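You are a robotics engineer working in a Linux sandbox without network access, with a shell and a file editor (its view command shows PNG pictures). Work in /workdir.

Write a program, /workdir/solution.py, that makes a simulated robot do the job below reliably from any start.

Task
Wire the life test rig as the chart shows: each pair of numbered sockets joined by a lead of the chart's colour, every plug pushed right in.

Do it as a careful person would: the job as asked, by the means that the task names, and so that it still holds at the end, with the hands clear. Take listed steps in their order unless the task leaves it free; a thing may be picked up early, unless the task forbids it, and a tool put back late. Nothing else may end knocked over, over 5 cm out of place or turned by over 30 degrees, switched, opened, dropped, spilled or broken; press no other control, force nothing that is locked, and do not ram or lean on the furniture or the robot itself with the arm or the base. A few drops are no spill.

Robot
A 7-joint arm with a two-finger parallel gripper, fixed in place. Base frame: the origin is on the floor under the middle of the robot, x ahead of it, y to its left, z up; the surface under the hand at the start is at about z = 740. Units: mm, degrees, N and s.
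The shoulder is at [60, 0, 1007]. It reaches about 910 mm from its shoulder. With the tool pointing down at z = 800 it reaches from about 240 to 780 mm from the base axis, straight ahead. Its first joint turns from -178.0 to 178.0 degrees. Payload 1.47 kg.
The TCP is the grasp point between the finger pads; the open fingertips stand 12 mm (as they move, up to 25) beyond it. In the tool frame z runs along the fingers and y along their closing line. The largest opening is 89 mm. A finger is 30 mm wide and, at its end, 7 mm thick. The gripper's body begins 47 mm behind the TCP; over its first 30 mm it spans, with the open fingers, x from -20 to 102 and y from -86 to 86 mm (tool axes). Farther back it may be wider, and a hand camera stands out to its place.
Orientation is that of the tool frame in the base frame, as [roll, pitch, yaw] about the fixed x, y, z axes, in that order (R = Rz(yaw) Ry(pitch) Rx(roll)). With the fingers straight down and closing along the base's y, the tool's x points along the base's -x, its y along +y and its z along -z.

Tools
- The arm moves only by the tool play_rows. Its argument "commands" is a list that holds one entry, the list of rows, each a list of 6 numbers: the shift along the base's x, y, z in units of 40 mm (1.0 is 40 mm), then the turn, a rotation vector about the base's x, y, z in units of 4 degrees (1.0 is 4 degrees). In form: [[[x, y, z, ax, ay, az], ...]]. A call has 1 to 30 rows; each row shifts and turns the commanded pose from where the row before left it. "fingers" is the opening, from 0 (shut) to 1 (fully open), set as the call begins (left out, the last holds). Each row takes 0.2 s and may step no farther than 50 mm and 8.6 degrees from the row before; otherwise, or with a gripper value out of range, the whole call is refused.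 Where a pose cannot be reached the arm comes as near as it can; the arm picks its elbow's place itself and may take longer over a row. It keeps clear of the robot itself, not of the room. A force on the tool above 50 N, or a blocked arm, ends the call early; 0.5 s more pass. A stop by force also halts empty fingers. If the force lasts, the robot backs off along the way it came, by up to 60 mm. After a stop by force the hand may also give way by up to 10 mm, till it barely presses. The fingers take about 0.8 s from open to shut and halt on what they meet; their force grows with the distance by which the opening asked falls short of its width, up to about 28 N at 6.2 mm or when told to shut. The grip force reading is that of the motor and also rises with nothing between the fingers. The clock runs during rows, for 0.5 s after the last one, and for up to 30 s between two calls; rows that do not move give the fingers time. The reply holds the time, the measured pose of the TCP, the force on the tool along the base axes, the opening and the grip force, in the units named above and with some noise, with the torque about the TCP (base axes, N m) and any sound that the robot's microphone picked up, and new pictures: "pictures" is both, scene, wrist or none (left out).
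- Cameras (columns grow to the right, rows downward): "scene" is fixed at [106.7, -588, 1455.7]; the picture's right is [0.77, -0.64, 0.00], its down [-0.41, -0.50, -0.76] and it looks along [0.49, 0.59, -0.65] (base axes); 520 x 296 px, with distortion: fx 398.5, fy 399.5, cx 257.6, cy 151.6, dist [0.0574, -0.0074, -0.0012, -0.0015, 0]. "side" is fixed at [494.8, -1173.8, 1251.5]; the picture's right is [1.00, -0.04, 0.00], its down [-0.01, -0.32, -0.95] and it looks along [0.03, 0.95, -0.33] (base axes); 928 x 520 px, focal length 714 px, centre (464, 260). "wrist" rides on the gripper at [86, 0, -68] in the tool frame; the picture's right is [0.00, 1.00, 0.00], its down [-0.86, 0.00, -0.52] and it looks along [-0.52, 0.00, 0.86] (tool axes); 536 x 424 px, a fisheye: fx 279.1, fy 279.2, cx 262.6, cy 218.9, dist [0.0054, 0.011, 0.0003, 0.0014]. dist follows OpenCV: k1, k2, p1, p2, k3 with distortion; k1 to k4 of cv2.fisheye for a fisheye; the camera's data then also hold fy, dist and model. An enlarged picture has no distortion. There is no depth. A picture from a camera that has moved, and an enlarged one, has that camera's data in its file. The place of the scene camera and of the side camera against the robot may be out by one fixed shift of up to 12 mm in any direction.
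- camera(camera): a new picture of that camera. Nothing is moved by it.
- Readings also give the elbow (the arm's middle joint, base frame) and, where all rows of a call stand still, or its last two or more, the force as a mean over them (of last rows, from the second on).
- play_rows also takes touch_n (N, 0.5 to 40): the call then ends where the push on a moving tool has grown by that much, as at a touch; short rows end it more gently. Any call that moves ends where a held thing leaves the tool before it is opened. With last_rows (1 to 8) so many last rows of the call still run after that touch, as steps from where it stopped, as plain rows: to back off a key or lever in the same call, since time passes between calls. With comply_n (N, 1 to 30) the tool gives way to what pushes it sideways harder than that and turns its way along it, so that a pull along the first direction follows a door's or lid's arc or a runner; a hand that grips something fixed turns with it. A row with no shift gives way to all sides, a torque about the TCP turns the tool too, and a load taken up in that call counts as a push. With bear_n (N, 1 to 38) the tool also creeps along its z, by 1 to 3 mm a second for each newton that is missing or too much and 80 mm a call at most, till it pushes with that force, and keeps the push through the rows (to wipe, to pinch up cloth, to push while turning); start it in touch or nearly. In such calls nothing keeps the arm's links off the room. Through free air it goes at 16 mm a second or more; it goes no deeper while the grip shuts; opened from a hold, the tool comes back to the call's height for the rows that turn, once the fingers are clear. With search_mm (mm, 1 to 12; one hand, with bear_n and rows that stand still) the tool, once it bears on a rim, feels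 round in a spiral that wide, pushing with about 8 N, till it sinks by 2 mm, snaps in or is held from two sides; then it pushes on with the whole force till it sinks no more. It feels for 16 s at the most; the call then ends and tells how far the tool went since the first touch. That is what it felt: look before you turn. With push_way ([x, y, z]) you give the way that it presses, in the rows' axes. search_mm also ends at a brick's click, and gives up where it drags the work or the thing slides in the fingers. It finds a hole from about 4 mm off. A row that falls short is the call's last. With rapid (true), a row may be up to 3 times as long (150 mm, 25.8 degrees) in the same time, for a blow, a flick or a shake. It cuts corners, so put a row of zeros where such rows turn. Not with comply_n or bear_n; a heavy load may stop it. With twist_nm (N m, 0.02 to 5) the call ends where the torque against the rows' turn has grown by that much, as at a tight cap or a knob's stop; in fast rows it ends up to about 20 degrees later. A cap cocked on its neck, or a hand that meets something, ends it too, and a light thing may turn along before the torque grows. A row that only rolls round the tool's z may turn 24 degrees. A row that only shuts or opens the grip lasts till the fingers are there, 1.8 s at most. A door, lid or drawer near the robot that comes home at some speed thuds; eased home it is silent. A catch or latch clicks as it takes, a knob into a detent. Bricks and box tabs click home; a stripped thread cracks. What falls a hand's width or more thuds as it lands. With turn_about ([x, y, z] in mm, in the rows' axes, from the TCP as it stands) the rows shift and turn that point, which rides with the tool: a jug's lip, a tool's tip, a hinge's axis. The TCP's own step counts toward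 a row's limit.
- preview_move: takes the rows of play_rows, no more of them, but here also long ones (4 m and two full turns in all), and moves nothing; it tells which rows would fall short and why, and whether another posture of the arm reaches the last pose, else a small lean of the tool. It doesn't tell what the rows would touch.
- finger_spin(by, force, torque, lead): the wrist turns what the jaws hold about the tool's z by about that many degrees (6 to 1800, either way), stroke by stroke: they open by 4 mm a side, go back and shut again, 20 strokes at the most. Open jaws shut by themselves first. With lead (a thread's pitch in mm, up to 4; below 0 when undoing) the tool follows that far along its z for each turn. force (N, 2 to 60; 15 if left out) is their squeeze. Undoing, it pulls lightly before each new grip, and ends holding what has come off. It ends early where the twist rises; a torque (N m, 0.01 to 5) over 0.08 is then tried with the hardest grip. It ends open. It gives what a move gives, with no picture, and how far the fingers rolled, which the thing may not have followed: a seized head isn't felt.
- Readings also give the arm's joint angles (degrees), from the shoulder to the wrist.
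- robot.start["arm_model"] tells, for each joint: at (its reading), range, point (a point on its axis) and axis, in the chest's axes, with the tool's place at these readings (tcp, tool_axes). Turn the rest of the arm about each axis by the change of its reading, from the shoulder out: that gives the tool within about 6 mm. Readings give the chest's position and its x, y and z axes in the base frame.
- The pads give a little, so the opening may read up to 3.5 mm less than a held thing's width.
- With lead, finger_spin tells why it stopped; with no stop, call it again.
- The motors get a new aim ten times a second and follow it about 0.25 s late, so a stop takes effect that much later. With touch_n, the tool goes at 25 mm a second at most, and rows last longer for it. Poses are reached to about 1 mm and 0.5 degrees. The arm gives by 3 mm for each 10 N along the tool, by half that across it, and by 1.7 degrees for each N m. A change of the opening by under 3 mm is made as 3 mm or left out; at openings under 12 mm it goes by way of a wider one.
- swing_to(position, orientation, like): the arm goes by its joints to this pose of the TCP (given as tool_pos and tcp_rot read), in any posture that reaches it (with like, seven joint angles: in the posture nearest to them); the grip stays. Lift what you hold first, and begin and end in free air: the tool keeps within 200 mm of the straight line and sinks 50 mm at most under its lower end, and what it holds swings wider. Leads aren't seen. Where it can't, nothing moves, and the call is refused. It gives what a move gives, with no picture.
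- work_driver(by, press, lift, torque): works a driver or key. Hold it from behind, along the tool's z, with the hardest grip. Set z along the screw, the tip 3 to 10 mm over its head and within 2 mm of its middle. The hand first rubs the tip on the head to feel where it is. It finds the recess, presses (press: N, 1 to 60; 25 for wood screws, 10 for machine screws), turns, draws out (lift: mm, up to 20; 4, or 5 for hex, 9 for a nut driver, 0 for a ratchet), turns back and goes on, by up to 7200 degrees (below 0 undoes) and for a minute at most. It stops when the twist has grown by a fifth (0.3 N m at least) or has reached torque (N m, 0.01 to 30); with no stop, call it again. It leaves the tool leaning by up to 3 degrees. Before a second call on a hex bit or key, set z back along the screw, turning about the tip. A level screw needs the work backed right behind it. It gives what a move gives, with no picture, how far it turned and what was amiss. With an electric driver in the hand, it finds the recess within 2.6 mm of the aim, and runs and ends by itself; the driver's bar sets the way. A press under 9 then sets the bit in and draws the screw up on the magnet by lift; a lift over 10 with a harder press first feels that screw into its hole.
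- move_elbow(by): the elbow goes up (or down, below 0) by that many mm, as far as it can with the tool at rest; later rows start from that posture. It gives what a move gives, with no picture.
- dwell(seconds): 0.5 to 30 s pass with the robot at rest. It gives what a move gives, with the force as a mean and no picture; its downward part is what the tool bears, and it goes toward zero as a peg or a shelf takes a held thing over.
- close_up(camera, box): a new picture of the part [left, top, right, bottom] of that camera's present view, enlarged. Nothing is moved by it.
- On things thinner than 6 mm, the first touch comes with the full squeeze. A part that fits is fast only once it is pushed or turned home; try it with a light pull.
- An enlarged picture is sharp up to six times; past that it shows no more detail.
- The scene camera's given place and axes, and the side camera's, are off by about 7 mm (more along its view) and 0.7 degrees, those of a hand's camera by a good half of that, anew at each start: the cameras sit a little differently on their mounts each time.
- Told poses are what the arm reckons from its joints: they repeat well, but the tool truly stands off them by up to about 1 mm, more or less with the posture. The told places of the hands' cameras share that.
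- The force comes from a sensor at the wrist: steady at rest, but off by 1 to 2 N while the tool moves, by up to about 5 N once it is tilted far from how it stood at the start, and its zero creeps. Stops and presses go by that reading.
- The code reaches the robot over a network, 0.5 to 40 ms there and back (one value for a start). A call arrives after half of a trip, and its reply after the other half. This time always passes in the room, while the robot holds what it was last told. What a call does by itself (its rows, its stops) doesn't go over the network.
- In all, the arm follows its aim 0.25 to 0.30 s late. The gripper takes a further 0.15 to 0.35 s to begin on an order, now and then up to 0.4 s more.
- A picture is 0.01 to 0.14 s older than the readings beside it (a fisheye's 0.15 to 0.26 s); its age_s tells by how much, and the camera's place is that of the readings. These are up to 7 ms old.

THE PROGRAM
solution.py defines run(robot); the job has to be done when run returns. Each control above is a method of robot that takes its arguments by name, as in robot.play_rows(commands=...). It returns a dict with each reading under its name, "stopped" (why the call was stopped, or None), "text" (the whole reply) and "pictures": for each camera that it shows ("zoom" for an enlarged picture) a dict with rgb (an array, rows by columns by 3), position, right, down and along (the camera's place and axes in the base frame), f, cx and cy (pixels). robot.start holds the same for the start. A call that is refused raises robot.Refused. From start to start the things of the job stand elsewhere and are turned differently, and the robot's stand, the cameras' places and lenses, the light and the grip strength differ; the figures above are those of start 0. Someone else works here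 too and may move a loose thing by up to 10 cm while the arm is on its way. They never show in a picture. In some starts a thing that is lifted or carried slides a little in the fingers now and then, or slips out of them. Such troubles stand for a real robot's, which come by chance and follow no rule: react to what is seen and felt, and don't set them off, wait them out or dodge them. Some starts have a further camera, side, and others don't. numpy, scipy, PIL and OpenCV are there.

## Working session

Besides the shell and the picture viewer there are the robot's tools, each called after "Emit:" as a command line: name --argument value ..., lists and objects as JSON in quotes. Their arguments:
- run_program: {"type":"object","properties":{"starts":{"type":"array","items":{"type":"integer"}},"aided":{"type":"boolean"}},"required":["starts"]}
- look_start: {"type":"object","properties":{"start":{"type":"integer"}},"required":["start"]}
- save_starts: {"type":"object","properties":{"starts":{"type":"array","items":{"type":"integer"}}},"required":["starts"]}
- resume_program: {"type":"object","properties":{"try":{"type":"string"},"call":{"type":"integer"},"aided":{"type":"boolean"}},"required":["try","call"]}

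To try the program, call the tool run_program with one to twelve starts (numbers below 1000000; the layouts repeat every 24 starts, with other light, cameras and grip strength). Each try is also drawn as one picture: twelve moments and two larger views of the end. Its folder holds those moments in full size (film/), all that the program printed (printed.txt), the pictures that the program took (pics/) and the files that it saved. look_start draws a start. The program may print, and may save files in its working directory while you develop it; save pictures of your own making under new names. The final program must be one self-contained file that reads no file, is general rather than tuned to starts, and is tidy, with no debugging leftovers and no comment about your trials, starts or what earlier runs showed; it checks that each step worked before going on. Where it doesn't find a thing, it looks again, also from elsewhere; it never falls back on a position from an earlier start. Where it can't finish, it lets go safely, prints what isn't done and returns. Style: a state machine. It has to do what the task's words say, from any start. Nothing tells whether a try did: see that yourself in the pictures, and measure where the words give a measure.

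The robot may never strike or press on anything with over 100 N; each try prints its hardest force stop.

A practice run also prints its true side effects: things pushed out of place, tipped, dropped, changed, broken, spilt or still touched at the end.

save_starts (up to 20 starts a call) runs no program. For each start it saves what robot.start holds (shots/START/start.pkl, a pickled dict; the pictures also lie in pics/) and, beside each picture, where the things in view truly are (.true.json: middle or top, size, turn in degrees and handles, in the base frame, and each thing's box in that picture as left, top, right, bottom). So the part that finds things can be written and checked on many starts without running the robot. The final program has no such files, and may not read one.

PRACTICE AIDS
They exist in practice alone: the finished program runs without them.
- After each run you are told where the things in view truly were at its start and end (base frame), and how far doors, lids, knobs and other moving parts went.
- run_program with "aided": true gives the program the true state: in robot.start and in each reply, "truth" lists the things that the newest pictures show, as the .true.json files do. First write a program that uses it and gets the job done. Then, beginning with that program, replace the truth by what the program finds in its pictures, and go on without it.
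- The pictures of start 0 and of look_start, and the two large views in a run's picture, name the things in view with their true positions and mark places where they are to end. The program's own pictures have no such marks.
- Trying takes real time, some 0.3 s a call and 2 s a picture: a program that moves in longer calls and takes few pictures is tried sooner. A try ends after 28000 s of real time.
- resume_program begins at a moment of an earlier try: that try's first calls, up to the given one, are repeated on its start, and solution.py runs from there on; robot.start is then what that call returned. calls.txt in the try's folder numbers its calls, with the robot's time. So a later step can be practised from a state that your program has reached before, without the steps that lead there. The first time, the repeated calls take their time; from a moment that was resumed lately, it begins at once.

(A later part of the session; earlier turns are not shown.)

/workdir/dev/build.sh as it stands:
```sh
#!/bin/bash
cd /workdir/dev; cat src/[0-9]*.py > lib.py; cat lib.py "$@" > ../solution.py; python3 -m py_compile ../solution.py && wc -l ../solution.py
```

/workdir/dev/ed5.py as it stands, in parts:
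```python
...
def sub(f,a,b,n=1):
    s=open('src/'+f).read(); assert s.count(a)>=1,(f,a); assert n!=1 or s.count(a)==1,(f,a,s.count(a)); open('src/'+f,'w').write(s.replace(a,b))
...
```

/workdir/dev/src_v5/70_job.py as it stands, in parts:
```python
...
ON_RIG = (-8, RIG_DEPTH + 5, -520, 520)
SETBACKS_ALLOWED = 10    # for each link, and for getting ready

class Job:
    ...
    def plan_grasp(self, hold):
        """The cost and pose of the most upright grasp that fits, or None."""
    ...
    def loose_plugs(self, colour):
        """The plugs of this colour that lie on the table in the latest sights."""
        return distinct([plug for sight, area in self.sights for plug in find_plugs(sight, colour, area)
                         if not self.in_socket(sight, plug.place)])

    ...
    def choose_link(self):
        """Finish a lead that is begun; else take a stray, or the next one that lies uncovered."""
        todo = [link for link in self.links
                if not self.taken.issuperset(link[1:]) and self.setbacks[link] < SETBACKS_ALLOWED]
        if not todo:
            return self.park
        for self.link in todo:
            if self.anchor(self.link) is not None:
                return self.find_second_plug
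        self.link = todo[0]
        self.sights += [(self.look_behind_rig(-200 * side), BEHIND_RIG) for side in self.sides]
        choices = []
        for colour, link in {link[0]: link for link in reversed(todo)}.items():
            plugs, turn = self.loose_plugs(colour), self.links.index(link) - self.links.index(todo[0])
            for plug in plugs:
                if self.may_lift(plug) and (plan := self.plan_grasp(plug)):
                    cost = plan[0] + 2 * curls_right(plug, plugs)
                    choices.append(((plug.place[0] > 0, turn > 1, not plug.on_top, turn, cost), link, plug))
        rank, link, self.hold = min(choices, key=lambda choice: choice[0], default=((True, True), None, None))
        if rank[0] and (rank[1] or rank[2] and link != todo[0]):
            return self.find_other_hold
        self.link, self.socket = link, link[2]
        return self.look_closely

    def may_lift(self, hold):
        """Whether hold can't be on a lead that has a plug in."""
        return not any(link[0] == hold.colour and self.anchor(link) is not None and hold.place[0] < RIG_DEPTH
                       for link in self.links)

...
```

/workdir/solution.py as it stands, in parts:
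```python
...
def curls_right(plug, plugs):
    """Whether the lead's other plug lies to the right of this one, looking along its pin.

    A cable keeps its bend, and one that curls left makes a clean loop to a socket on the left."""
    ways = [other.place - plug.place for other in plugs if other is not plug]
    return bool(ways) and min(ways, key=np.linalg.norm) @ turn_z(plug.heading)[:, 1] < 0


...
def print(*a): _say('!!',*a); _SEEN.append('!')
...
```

```bash
cd /workdir/dev; cat src/45_plugs.py src/50_grasp.py src/60_arm.py
```

```text
# ---------------------------------------------------------------- seeing leads

def bevelled_box(half, bevel):
    signs = np.array(list(itertools.product((-1, 1), repeat=3)))
    return np.concatenate([signs * (np.array(half) - bevel * (1 - keep)) for keep in np.eye(3)])


def rod(start, end, start_radius, end_radius):
    around = np.linspace(0, 2 * np.pi, 8, endpoint=False)
    return np.concatenate([np.c_[np.full(8, x), radius * np.cos(around), radius * np.sin(around)]
                           for x, radius in ((start, start_radius), (end, end_radius))])


def disc(diameter):
    return cv2.getStructuringElement(cv2.MORPH_ELLIPSE, (diameter, diameter))


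# The parts of a plug, about the middle of its body, with x toward the pin. The foot of the
# pin mirrors the body's colour, so it is left out.
BODY = bevelled_box([PLUG_LENGTH / 2, PLUG_WIDTH / 2, PLUG_WIDTH / 2], 2.4)
PIN = rod(PLUG_LENGTH / 2 + 1, PLUG_LENGTH / 2 + PIN_LENGTH, 2.0, 2.0)
COLOURED_PARTS = (BODY, rod(-PLUG_LENGTH / 2, -PLUG_LENGTH / 2 - 7, 3.5, 2.3),
                  rod(-PLUG_LENGTH / 2 - 7, -PLUG_LENGTH / 2 - 16, 1.9, 1.9))
SHARP_BODY = bevelled_box([PLUG_LENGTH / 2, PLUG_WIDTH / 2, PLUG_WIDTH / 2], 1.5)  # as in a close-up
OUTLINE_BIAS = 0.9  # a held plug looks this much farther ahead than it is
PADS = [bevelled_box([15.5, 10, 20], 0.0) + [0, side * 14.8, 5] for side in (-1, 1)]


@dataclass
class Hold:
    """A place where a lead can be taken: a plug's body or, just to move it, any other part."""
    colour: str
    place: np.ndarray
    heading: float        # toward the pin, or along the cable toward its nearer plug
    is_plug: bool
    doubt: float
    opening: float = APPROACH_OPENING
    clutter: float = 0.0  # mm2 of other things where the fingers come down
    on_top: bool = False  # no other lead lies across this one


def silhouette(view, parts, place, axes, pixels, softness):
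    """How much of each pixel is covered by convex parts that have this place and these axes."""
    distances = []
    for part in parts:
        corners = view.project(part @ axes.T + place)
        hull = corners[cv2.convexHull(corners.astype(np.float32), returnPoints=False)[:, 0]]
        edges = np.roll(hull, -1, 0) - hull
        normals = edges[:, ::-1] * [1, -1] / (np.linalg.norm(edges, axis=1, keepdims=True) + 1e-9)
        distances.append((pixels @ normals.T - (hull * normals).sum(1)).max(1))
    return 0.5 - 0.5 * np.tanh(np.min(distances, 0) / softness)


def slant(view, place):
    """How far from straight down the camera looks at place."""
    way = place - view.place
    return np.degrees(np.arctan2(np.hypot(*way[:2]), -way[2]))


def inside(place, area):
    """Whether place lies in area (low X, high X, low Y, high Y)."""
    return area[0] <= place[0] <= area[1] and area[2] <= place[1] <= area[3]


def area_about(place, reach):
    return place[0] - reach, place[0] + reach, place[1] - reach, place[1] + reach


def with_clutter(sight, hold):
    """Hold, with the area of other leads where the fingers come down; plugs count tenfold."""
    axes, along, across = turn_z(hold.heading), np.arange(-33, 22), np.arange(-40, 41)
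    points = plane([*hold.place[:2], CABLE_WIDTH], axes[:, 0], axes[:, 1], along, across)
    other = sum(sight.sample(colour, points) for colour in COLOURS) > 0.4
    if hold.is_plug:
        pixels = sight.view.project(points).reshape(-1, 2)
        other &= silhouette(sight.view, COLOURED_PARTS, hold.place, axes, pixels, 3.0).reshape(other.shape) < 0.15
    weighted = other + 9 * cv2.morphologyEx(other.astype(np.uint8), cv2.MORPH_OPEN, disc(10))
    hold.clutter = int(weighted[10:-10, abs(abs(across) - hold.opening / 2 - 2.5) <= 5].sum())
    return hold


def find_lumps(sight, colour, area):
    """The places in area where this colour is too wide for a cable."""
    xs, ys = np.arange(area[0] - 30, area[1] + 30), np.arange(area[2] - 30, area[3] + 30)
    points = plane([0, 0, PLUG_WIDTH / 2], [1, 0, 0], [0, 1, 0], xs, ys)
    solid = cv2.morphologyEx(np.minimum(sight.sample(colour, points), 0.6), cv2.MORPH_OPEN, disc(9))
    bulk = cv2.GaussianBlur(solid * (solid > 0.35), (0, 0), 7)
    around = cv2.blur(solid, (91, 91))
    peaks = (bulk == cv2.dilate(bulk, disc(9))) & (bulk > 0.2) & (bulk > 3 * around)
    return [place for place in points[peaks] if inside(place, area)]


def fit_lying_plug(sight, colour, place, tolerance):
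    """The plug that best explains the lump of colour about place, or None if none does.

    One that fits only loosely may be lying on an edge, and gets more room between the fingers."""
    view, offsets = sight.view, np.arange(-32, 33, 1.25)
    points = plane(place, [1, 0, 0], [0, 1, 0], offsets, offsets)
    pixels, seen = view.project(points).reshape(-1, 2), sight.sample(colour, points).ravel()
    seen = np.clip(seen / max(np.percentile(seen, 96), 0.1), 0, 1)
    softness = 1.2 + 0.3 * view.focal[0] / np.linalg.norm(place - view.place)

    def cover(x, softness=softness):
        return silhouette(view, COLOURED_PARTS, np.r_[x[:2], place[2]], turn_z(x[2]), pixels, softness)

    def fit(heading):
        return least_squares(lambda x: cover(x) - seen, [*place[:2], heading], x_scale=[1, 1, 4],
                             loss="soft_l1", f_scale=0.3, xtol=1e-4, max_nfev=12)

    first = min(range(0, 360, 20), key=lambda a: ((cover([*place[:2], a]) - seen) ** 2).sum())
    best = min(fit(first), fit(first + 180), key=lambda result: result.cost)
    nearby = cover(best.x, 3 * softness)
    misfit = (best.fun ** 2 * (nearby > 0.05)).sum() / max(nearby.sum(), 1.0)
    if misfit > tolerance or nearby.sum() < 50:
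        return None
    return with_clutter(sight, Hold(colour, np.r_[best.x[:2], place[2]], wrap(best.x[2]), True,
                                    10 * misfit + slant(view, place) / 30, APPROACH_OPENING + 8 * (misfit > 0.1)))


def find_plugs(sight, colour, area, tolerance=0.14):
    """The plugs of one colour that lie on the table within area."""
    fits = [fit_lying_plug(sight, colour, place, tolerance) for place in find_lumps(sight, colour, area)]
    plugs = distinct([plug for plug in fits if plug])
    for plug, other in itertools.permutations(plugs, 2):
        plug.on_top |= sight.joins(colour, plug.place, other.place)
    return plugs


def distinct(plugs):
    """The plugs, each once, by its best sighting."""
    kept = []
    for plug in sorted(plugs, key=lambda plug: plug.doubt):
        same = [other for other in kept if np.linalg.norm((plug.place - other.place)[:2]) < 12]
        if same:
            same[0].on_top |= plug.on_top
        else:
            kept.append(plug)
    return kept


def curls_right(plug, plugs):
    """Whether the lead's other plug lies to the right of this one, looking along its pin.

    A cable keeps its bend, and one that curls left makes a clean loop to a socket on the left."""
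    ways = [other.place - plug.place for other in plugs if other is not plug]
    return bool(ways) and min(ways, key=np.linalg.norm) @ turn_z(plug.heading)[:, 1] < 0


def nose_hold(sight, plug):
    """A hold on the front of a plug, for when something lies beside the rest of it."""
    place = plug.place + turn_z(plug.heading) @ [24, 0, 0]
    return with_clutter(sight, Hold(plug.colour, place, plug.heading, False, plug.doubt))


def heap_holds(sight, colour, place):
    """Wide holds on plugs that lie on each other."""
    return [with_clutter(sight, Hold(colour, place, heading, False, 9.0, 45.0)) for heading in range(-180, 180, 20)]


def follow_cable(sight, colour, start, length):
    """Holds on the cable that leads away from start. The best are this length along it."""
    offsets = np.arange(-length - 130, length + 131)
    points = plane([*start[:2], CABLE_WIDTH / 2], [1, 0, 0], [0, 1, 0], offsets, offsets)
    mask = (sight.sample(colour, points) > 0.25).astype(np.uint8)
    passable = cv2.dilate(mask, disc(7))
    reached = passable * (np.hypot(*np.meshgrid(offsets, offsets)) < 12)
    along = np.full(mask.shape, np.inf)
    for distance in range(12, length + 130, 2):
        along[(reached > 0) & np.isinf(along)] = distance
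        reached = cv2.dilate(reached, disc(5)) & passable
    thick = cv2.dilate(cv2.morphologyEx(mask, cv2.MORPH_OPEN, disc(9)), disc(15))
    cable = (mask > 0) & (thick == 0) & np.isfinite(along)
    places, along, holds = points[cable], along[cable], []
    for place in places[::12]:
        near = np.linalg.norm(places - place, axis=1) < 13
        middle = places[near].mean(0)
        spread, ways = np.linalg.eigh(np.cov((places[near] - middle)[:, :2].T, ddof=0))
        if spread[1] > 30 and spread[0] < 5:
            way = ways[:, 1] * -np.sign((places[near] - middle)[:, :2] @ ways[:, 1] @ along[near])
            doubt = 2 + abs(along[near].mean() - length) / 15 + slant(sight.view, middle) / 30
            holds.append(with_clutter(sight, Hold(colour, middle, np.degrees(np.arctan2(*way[::-1])), False, doubt)))
    return holds


def plug_gap(sight, colour, number):
    """The gap between the panel and the plug of this colour in a socket, or None if it has none."""
    xs = np.arange(10, -60, -0.5)
    points = plane(socket_place(number) + [0, 0, 3], [1, 0, 0], [0, 1, 0], xs, np.r_[-4.5, -3.5, 3.5, 4.5])
    seen = np.minimum(sight.sample(colour, points) / 0.6, 1).mean(1)
    gaps = np.arange(-3, PIN_LENGTH, 0.5)
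    body = [seen[(xs < -gap) & (xs > -gap - PLUG_LENGTH)].mean() for gap in gaps]
    edge = [seen[(xs < -gap) & (xs > -gap - 4)].mean() - seen[(xs > -gap) & (xs < 4 - gap)].mean() for gap in gaps]
    best = np.argmax(np.add(body, edge))
    return gaps[best] if body[best] > 0.55 else None


def fit_held_plug(sight, colour, hand, grip, width):
    """The held plug's place in the tool's frame and how far its nose droops; None unless it is near grip.

    A plug that rested on its pin or on an edge when it was taken sits that much higher in the fingers."""
    view, share, axes = sight.view, sight.shares[colour], tool_axes(hand)
    plateau = cv2.dilate(cv2.GaussianBlur(share, (0, 0), 2), np.ones((15, 15), np.uint8))
    rows, columns = np.mgrid[0:share.shape[0]:2, share.shape[1] // 4:share.shape[1] * 3 // 4:3]
    pixels = np.c_[columns.ravel(), rows.ravel()]
    seen = np.minimum(share / np.maximum(plateau, 0.4), 1)[rows, columns].ravel()
    extra = max(width - PLUG_WIDTH - 0.3, 0)
    on_edge = np.degrees(np.arcsin(min((1 + extra / PLUG_WIDTH) ** 2 - 1, 1))) / 2

    def middle(ahead, aside, droop):
        return grip + [ahead, aside, -(extra + PLUG_LENGTH * np.sin(np.radians(max(droop, 0)))) / 2]

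    def cover(x, spin, softness):
        place = hand[:3] + axes @ middle(*x)
        turned = axes @ Rotation.from_euler("YX", [-x[2], spin], degrees=True).as_matrix()
        return (silhouette(view, [SHARP_BODY], place, turned, pixels, softness)
                * (1 - silhouette(view, [PIN], place, turned, pixels, softness)))

    def fit(spin):
        x, weight = np.zeros(3), 1.0
        for softness, stiffness in ((12.0, 1.0), (4.0, 0.0), (2.5, 0.0)):
            x = least_squares(lambda x: np.r_[(cover(x, spin, softness) - seen) * weight, stiffness * x[2]], x,
                              x_scale=[1, 1, 4], loss="soft_l1", f_scale=0.3, xtol=1e-4, max_nfev=15).x
            tail = rod(-40, 2 - PLUG_LENGTH / 2, 3.8, 3.8) + grip + [x[0], 0, -2]
            pads = [pad + [0, side * extra / 2, 0] for pad, side in zip(PADS, (-1, 1))]
            weight = 1 - silhouette(view, [*pads, tail], hand[:3] + axes[:, 1] * x[1], axes, pixels, 1.0)
        nearby = cover(x, spin, 16.0)
        return (((cover(x, spin, 2.5) - seen) * weight) ** 2 * (nearby > 0.05)).sum() / max(nearby.sum(), 1.0), *x

    misfit, ahead, _, droop = min(map(fit, {on_edge, -on_edge}))
    droop *= abs(droop) > 3
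    return (middle(ahead - OUTLINE_BIAS, 0, droop), droop) if misfit < 0.12 and ahead < 9 and -9 < droop < 20 else None


# ---------------------------------------------------------------- planning a grasp

FINGER_REACH = 25.0      # from the TCP to the tips of nearly shut fingers
ROOM_BEYOND_RIG = 165.0  # toward the wall at its left end
PLUG_AHEAD = 6.0         # from the TCP to the middle of a held plug's body
BODY_GRIP = np.array([PLUG_AHEAD, 0.0, FINGER_REACH - 7])
SHOULDER_GRIP = np.array([PLUG_LENGTH / 2 + 15, 0.0, FINGER_REACH - 8])  # fingers just behind the body


def hand_outline(opening):
    """Points on the outside of the fingers, the gripper's body and its camera (tool frame)."""
    heights = np.arange(0, 72, 3.0)
    half = np.interp(heights, [0, 9, 10, 42, 45, 55, 65, 71], [7, 7, 14, 14, 17, 29, 49, 55]) + opening / 2
    fingers = [(x, side * w, FINGER_REACH - h) for h, w in zip(heights, half)
               for x in (-15, 15) for side in (-1, 1)]
    body = itertools.product((-22, 45), (-70, 0, 70), [FINGER_REACH - 71])
    camera = itertools.product((-55, 105), (-25, 25), [FINGER_REACH - 85])
    return np.array([*fingers, *body, *camera], float)


def clearance(p, opening, chart_foot, taken):
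    """How far the hand at pose p stays from the rig, its plugs, the wall and the chart."""
    points = hand_outline(opening) @ tool_axes(p).T + p[:3]
    half = RIG_LENGTH / 2
    boxes = [([0, -half, -99], [RIG_DEPTH, half, RIG_HEIGHT]),
             ([15, -half, -99], [RIG_DEPTH - 3, half, RIG_PARTS_HEIGHT]),
             ([0, -half - 25, -99], [RIG_DEPTH, half + 25, 6]),
             ([-999, half + ROOM_BEYOND_RIG, -99], [999, 999, 999])]
    boxes += [(place - [PLUG_LENGTH + 7, 14, 99], place + [0, 14, 10]) for place in map(socket_place, taken)]
    x, y, z = points.T
    slope = np.radians(CHART_SLOPE)
    before_chart = (np.interp(y, chart_foot[:, 1], chart_foot[:, 0]) - x) * np.sin(slope) + z * np.cos(slope)
    beside_chart = np.maximum(chart_foot[0, 1] - y, y - chart_foot[1, 1])
    return min(np.maximum(before_chart, beside_chart).min(),
               *(np.maximum(low - points, points - high).max(1).min() for low, high in boxes))


def grasp_pose(hold, roll):
    """The pose that takes hold with its heading toward the camera's side of the hand.

    Beside a plug, the fingertips stay above any cable that lies there."""
    p = pose(*hold.place, hold.heading, roll)
    axes = tool_axes(p)
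    lowest = CABLE_WIDTH + 0.7 if hold.is_plug and hold.clutter > 20 and abs(roll) < 8 else 0.8
    tips = lowest + (hold.opening / 2 + 7) * abs(np.sin(np.radians(roll)))
    p[:3] -= axes @ [PLUG_AHEAD, 0, FINGER_REACH - (hold.place[2] - tips) / -axes[2, 2]]
    return p


def socket_pose(number, grip, droop=0.0):
    """The pose that has a plug, held at grip in the tool's frame, level and right in its socket."""
    p = pose(*socket_place(number) - [PLUG_LENGTH / 2, 0, 0], pitch=droop)
    p[:3] -= tool_axes(p) @ grip
    return p


# ---------------------------------------------------------------- the arm

class Setback(Exception):
    """A step didn't go as it should."""


class Arm:
    """Moves the hand through poses given in self.frame and keeps the latest readings."""

    ROW_TIME, MAX_ROWS, TURN_PER_ROW = 0.2, 30, 8.0
    GIVE = 0.8  # mm for each N

    def __init__(self, robot):
        self.robot, self.frame, self.mount = robot, Frame(), np.zeros(6)
        model = robot.start["arm_model"]
        points, tool_z = np.array(model["point"]), np.array(model["tool_axes"])[2]
        wrist = np.array(model["tcp"]) - points[5]
        self.shoulder = points[1] + robot.start["chest position"]
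        self.span = np.linalg.norm(points[3] - points[1]) + np.linalg.norm(points[5] - points[3])
        self.hand_length = wrist @ tool_z
        self.hand_offset = np.linalg.norm(wrist - self.hand_length * tool_z)
        self.reply = robot.start
        self.aim = self.start_place, self.start_axes = self.measured()
        self.start_view = View(robot.start["pictures"]["wrist"], Frame())

    def measured(self):
        """The tool's place and axes in the base frame."""
        turn = Rotation.from_euler("xyz", self.reply["tcp_rot"], degrees=True)
        return np.array(self.reply["tool_pos"], float), turn.as_matrix()

    def bearing(self, point):
        """The direction from the shoulder to point."""
        way = point[:3] - self.frame.from_base(self.shoulder)
        return np.degrees(np.arctan2(way[1], way[0]))

    def as_pose(self, place, axes):
        """The pose in self.frame, with the heading unwound as the last joint is."""
        upright = self.frame.axes.T @ axes * [1, -1, -1]
        heading, pitch, roll = Rotation.from_matrix(upright).as_euler("ZYX", degrees=True)
        point = self.frame.from_base(place)
        wound = self.bearing(point) - self.reply["joint angles"][6]
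        return pose(*point, wound + wrap(heading - wound), roll, -pitch)

    @property
    def pose(self):
        return self.as_pose(*self.aim)

    @property
    def true_pose(self):
        return self.as_pose(*self.measured())

    @property
    def force(self):
        return np.array(self.reply["ft_force"]) @ self.frame.axes

    @property
    def width(self):
        return self.reply["width"]

    @property
    def heard_snap(self):
        return "snap" in (self.reply.get("heard") or "")

    def unwound(self, p):
        """Pose p with the heading that keeps the last joint inside its range."""
        bearing = self.bearing(p)
        return pose(*p[:3], bearing + wrap(p[3] - bearing), *p[4:])

    def spare_reach(self, p):
        along = tool_axes(p)[:, 2]
        way = p[:3] - self.frame.from_base(self.shoulder)
        outward = way - (way @ along) * along
        wrist = way - self.hand_length * along - self.hand_offset * outward / np.linalg.norm(outward)
        return self.span - np.linalg.norm(wrist)

    def within_reach(self, p, spare=20.0):
        """Pose p, leant outward as far as it takes to reach it."""
        side = np.radians(self.bearing(p) - p[3])
        for lean in range(70):
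            leant = p + pose(0, 0, 0, 0, lean * np.sin(side), lean * np.cos(side))
            if self.spare_reach(leant) > spare:
                break
        return leant

    def play(self, poses, rest=0, opening=None, **options):
        """One row to each pose, then rest rows. False if they were ended at rest or by a touch."""
        if opening is not None:
            options["fingers"] = opening / FULL_OPENING
        aims = [(self.frame.to_base(p[:3]), self.frame.axes @ tool_axes(p)) for p in poses]
        aims += [aims[-1] if aims else self.aim] * rest
        for first in range(0, len(aims), self.MAX_ROWS):
            rows, aim = [], self.aim
            for place, axes in aims[first:first + self.MAX_ROWS]:
                turn = Rotation.from_matrix(axes @ aim[1].T).as_rotvec(degrees=True)
                rows.append([*((place - aim[0]) / 40).tolist(), *(turn / 4).tolist()])
                aim = place, axes
            self.reply = self.robot.play_rows(commands=[rows], **options)
            self.aim = aim
            if self.reply["stopped"] and ("touch_n" in options or not poses):
                self.aim = self.measured()
                return False
            self.check_arrival()
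        return True

    def check_arrival(self):
        short = np.linalg.norm(self.measured()[0] - self.aim[0]) - self.GIVE * np.linalg.norm(self.force)
        if self.reply["stopped"] or "out of reach" in self.reply["text"] or short > 30:
            self.aim = self.measured()
            raise Setback(self.reply["stopped"] or "the arm fell short")

    def move(self, *waypoints, speed=200.0, rest=0, **options):
        """Go through the waypoints in straight lines, easing in and out at each."""
        poses, start = [], self.pose
        for end in map(self.unwound, waypoints):
            change = end - start
            rows = max(np.linalg.norm(change[:3]) / (speed * self.ROW_TIME),
                       (abs(change[3]) + np.linalg.norm(change[4:])) / self.TURN_PER_ROW)
            shares = np.cumsum([0.5] + [1.0] * int(rows) + [0.5])
            poses += [self.within_reach(start + change * share / shares[-1], 4) for share in shares[:-1]] + [end]
            start = end
        return self.play(poses, rest, **options)

    def swing(self, p):
        """Go by the joints to pose p, with the elbow straight above the arm."""
        p = self.unwound(p)
        bearing = self.bearing(p)
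        place, axes = self.frame.to_base(p[:3]), self.frame.axes @ tool_axes(p)
        self.reply = self.robot.swing_to(
            position=place.tolist(),
            orientation=Rotation.from_matrix(axes).as_euler("xyz", degrees=True).tolist(),
            like=[float(bearing + self.frame.yaw), 10, 0, 100, 0, 70, float(bearing - p[3])])
        self.aim = place, axes
        self.check_arrival()

    def raise_elbow(self):
        """Rows let the elbow drift sideways; bring it back before a joint reaches its end."""
        if abs(self.reply["joint angles"][2]) > 25:
            self.swing(self.pose)

    def feel_in(self, search):
        """Push lightly along X and feel round for a hole.

        The hand creeps as it feels, so its aim is only known again once a touch has stopped it."""
        if self.play([], rest=4, bear_n=8, search_mm=search, push_way=self.frame.axes[:, 0].tolist()):
            self.move(self.pose + pose(30, 0, 0), speed=10, touch_n=3)

    def press(self, line, limit):
        """Push along X on the line through this pose till a snap or this force, then let go.

        The arm sags under the push, which would jam a plug, so each step steers against that.
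        Returns whether it snapped."""
        p, idle = self.pose, self.force
        for _ in range(int(limit / 1.5)):
            force, off = self.force - idle, line - self.true_pose
            if self.heard_snap or -force[0] > limit:
                break
            p = p + pose(2.5, 0.3 * force[1], 0.3 * force[2] + 0.8 * off[2] + 0.5, 0, 0, 0.8 * off[5])
            self.play([p], rest=1)
        snapped = self.heard_snap
        self.move(self.true_pose, rest=2, opening=APPROACH_OPENING)
        return snapped or self.heard_snap

    def picture(self, camera="wrist"):
        return self.robot.camera(camera=camera)["pictures"][camera]

    def view(self):
        return View(self.picture(), self.frame, self.mount)

    def close_view(self, point, half_size):
        """An enlarged view about point, half_size pixels of the wrist picture each way."""
        p = self.true_pose
        tool_point = (point - p[:3]) @ tool_axes(p)
        u, v = self.start_view.project(self.start_place + self.start_axes @ tool_point)
        box = [int(u - half_size), int(v - half_size), int(u + half_size), int(v + half_size)]
        return View(self.robot.close_up(camera="wrist", box=box)["pictures"]["zoom"], self.frame, self.mount)
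```

```bash
cd /workdir/dev; cat > e40.py <<'EOF'
from ed5 import *
sub("70_job.py", '''        choices = []
        for colour, link in {link[0]: link for link in reversed(todo)}.items():
            plugs, turn = self.loose_plugs(colour), self.links.index(link) - self.links.index(todo[0])
            for plug in plugs:
                if self.may_lift(plug) and (plan := self.plan_grasp(plug)):
                    cost = plan[0] + 2 * curls_right(plug, plugs)
                    choices.append(((plug.place[0] > 0, turn > 1, not plug.on_top, turn, cost), link, plug))
        rank, link, self.hold = min(choices, key=lambda choice: choice[0], default=((True, True), None, None))
        if rank[0] and (rank[1] or rank[2] and link != todo[0]):
            return self.find_other_hold
''', '''        choices, stray = [], False
        for colour, link in {link[0]: link for link in reversed(todo)}.items():
            plugs, turn = self.loose_plugs(colour), self.links.index(link) - self.links.index(todo[0])
            for plug in filter(self.may_lift, plugs):
                stray |= turn == 0 and plug.place[0] < 0
                if plan := self.plan_grasp(plug):
                    cost = plan[0] + 2 * curls_right(plug, plugs)
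                    choices.append(((plug.place[0] > 0, turn > 1, not plug.on_top, turn, cost), link, plug))
        if not choices:
            return self.find_other_hold
        (behind_rig, too_early, covered, turn, _), link, self.hold = min(choices, key=lambda choice: choice[0])
        if behind_rig and (stray or too_early or covered and turn > 0):
            return self.find_other_hold
''')
sub("70_job.py", "SETBACKS_ALLOWED = 10    #", "SETBACKS_ALLOWED = 14    #")
EOF
cat ed5.py; python3 e40.py; ./build.sh; awk 'length>120{print FILENAME": "FNR": "length}' ../solution.py
python3 - <<'EOF'
import ast,re,collections
src=open('/workdir/solution.py').read()
t=ast.parse(src)
names=set()
for n in ast.walk(t):
    if isinstance(n,(ast.FunctionDef,ast.ClassDef)): names.add(n.name)
    if isinstance(n,ast.Name) and isinstance(n.ctx,ast.Store): names.add(n.id)
    if isinstance(n,ast.Attribute) and isinstance(n.ctx,ast.Store): names.add(n.attr)
for n in sorted(names):
    if len(re.findall(r'\b'+n+r'\b',src))<2: print('unused',n)
EOF
```

```text
import re
def sub(f,a,b,n=1):
    s=open('src/'+f).read(); assert s.count(a)>=1,(f,a); assert n!=1 or s.count(a)==1,(f,a,s.count(a)); open('src/'+f,'w').write(s.replace(a,b))
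def between(f,a,b,new):
    s=open('src/'+f).read(); i=s.index(a); j=s.index(b,i) if b else len(s); open('src/'+f,'w').write(s[:i]+new+s[j:])
1291 ../solution.py
```

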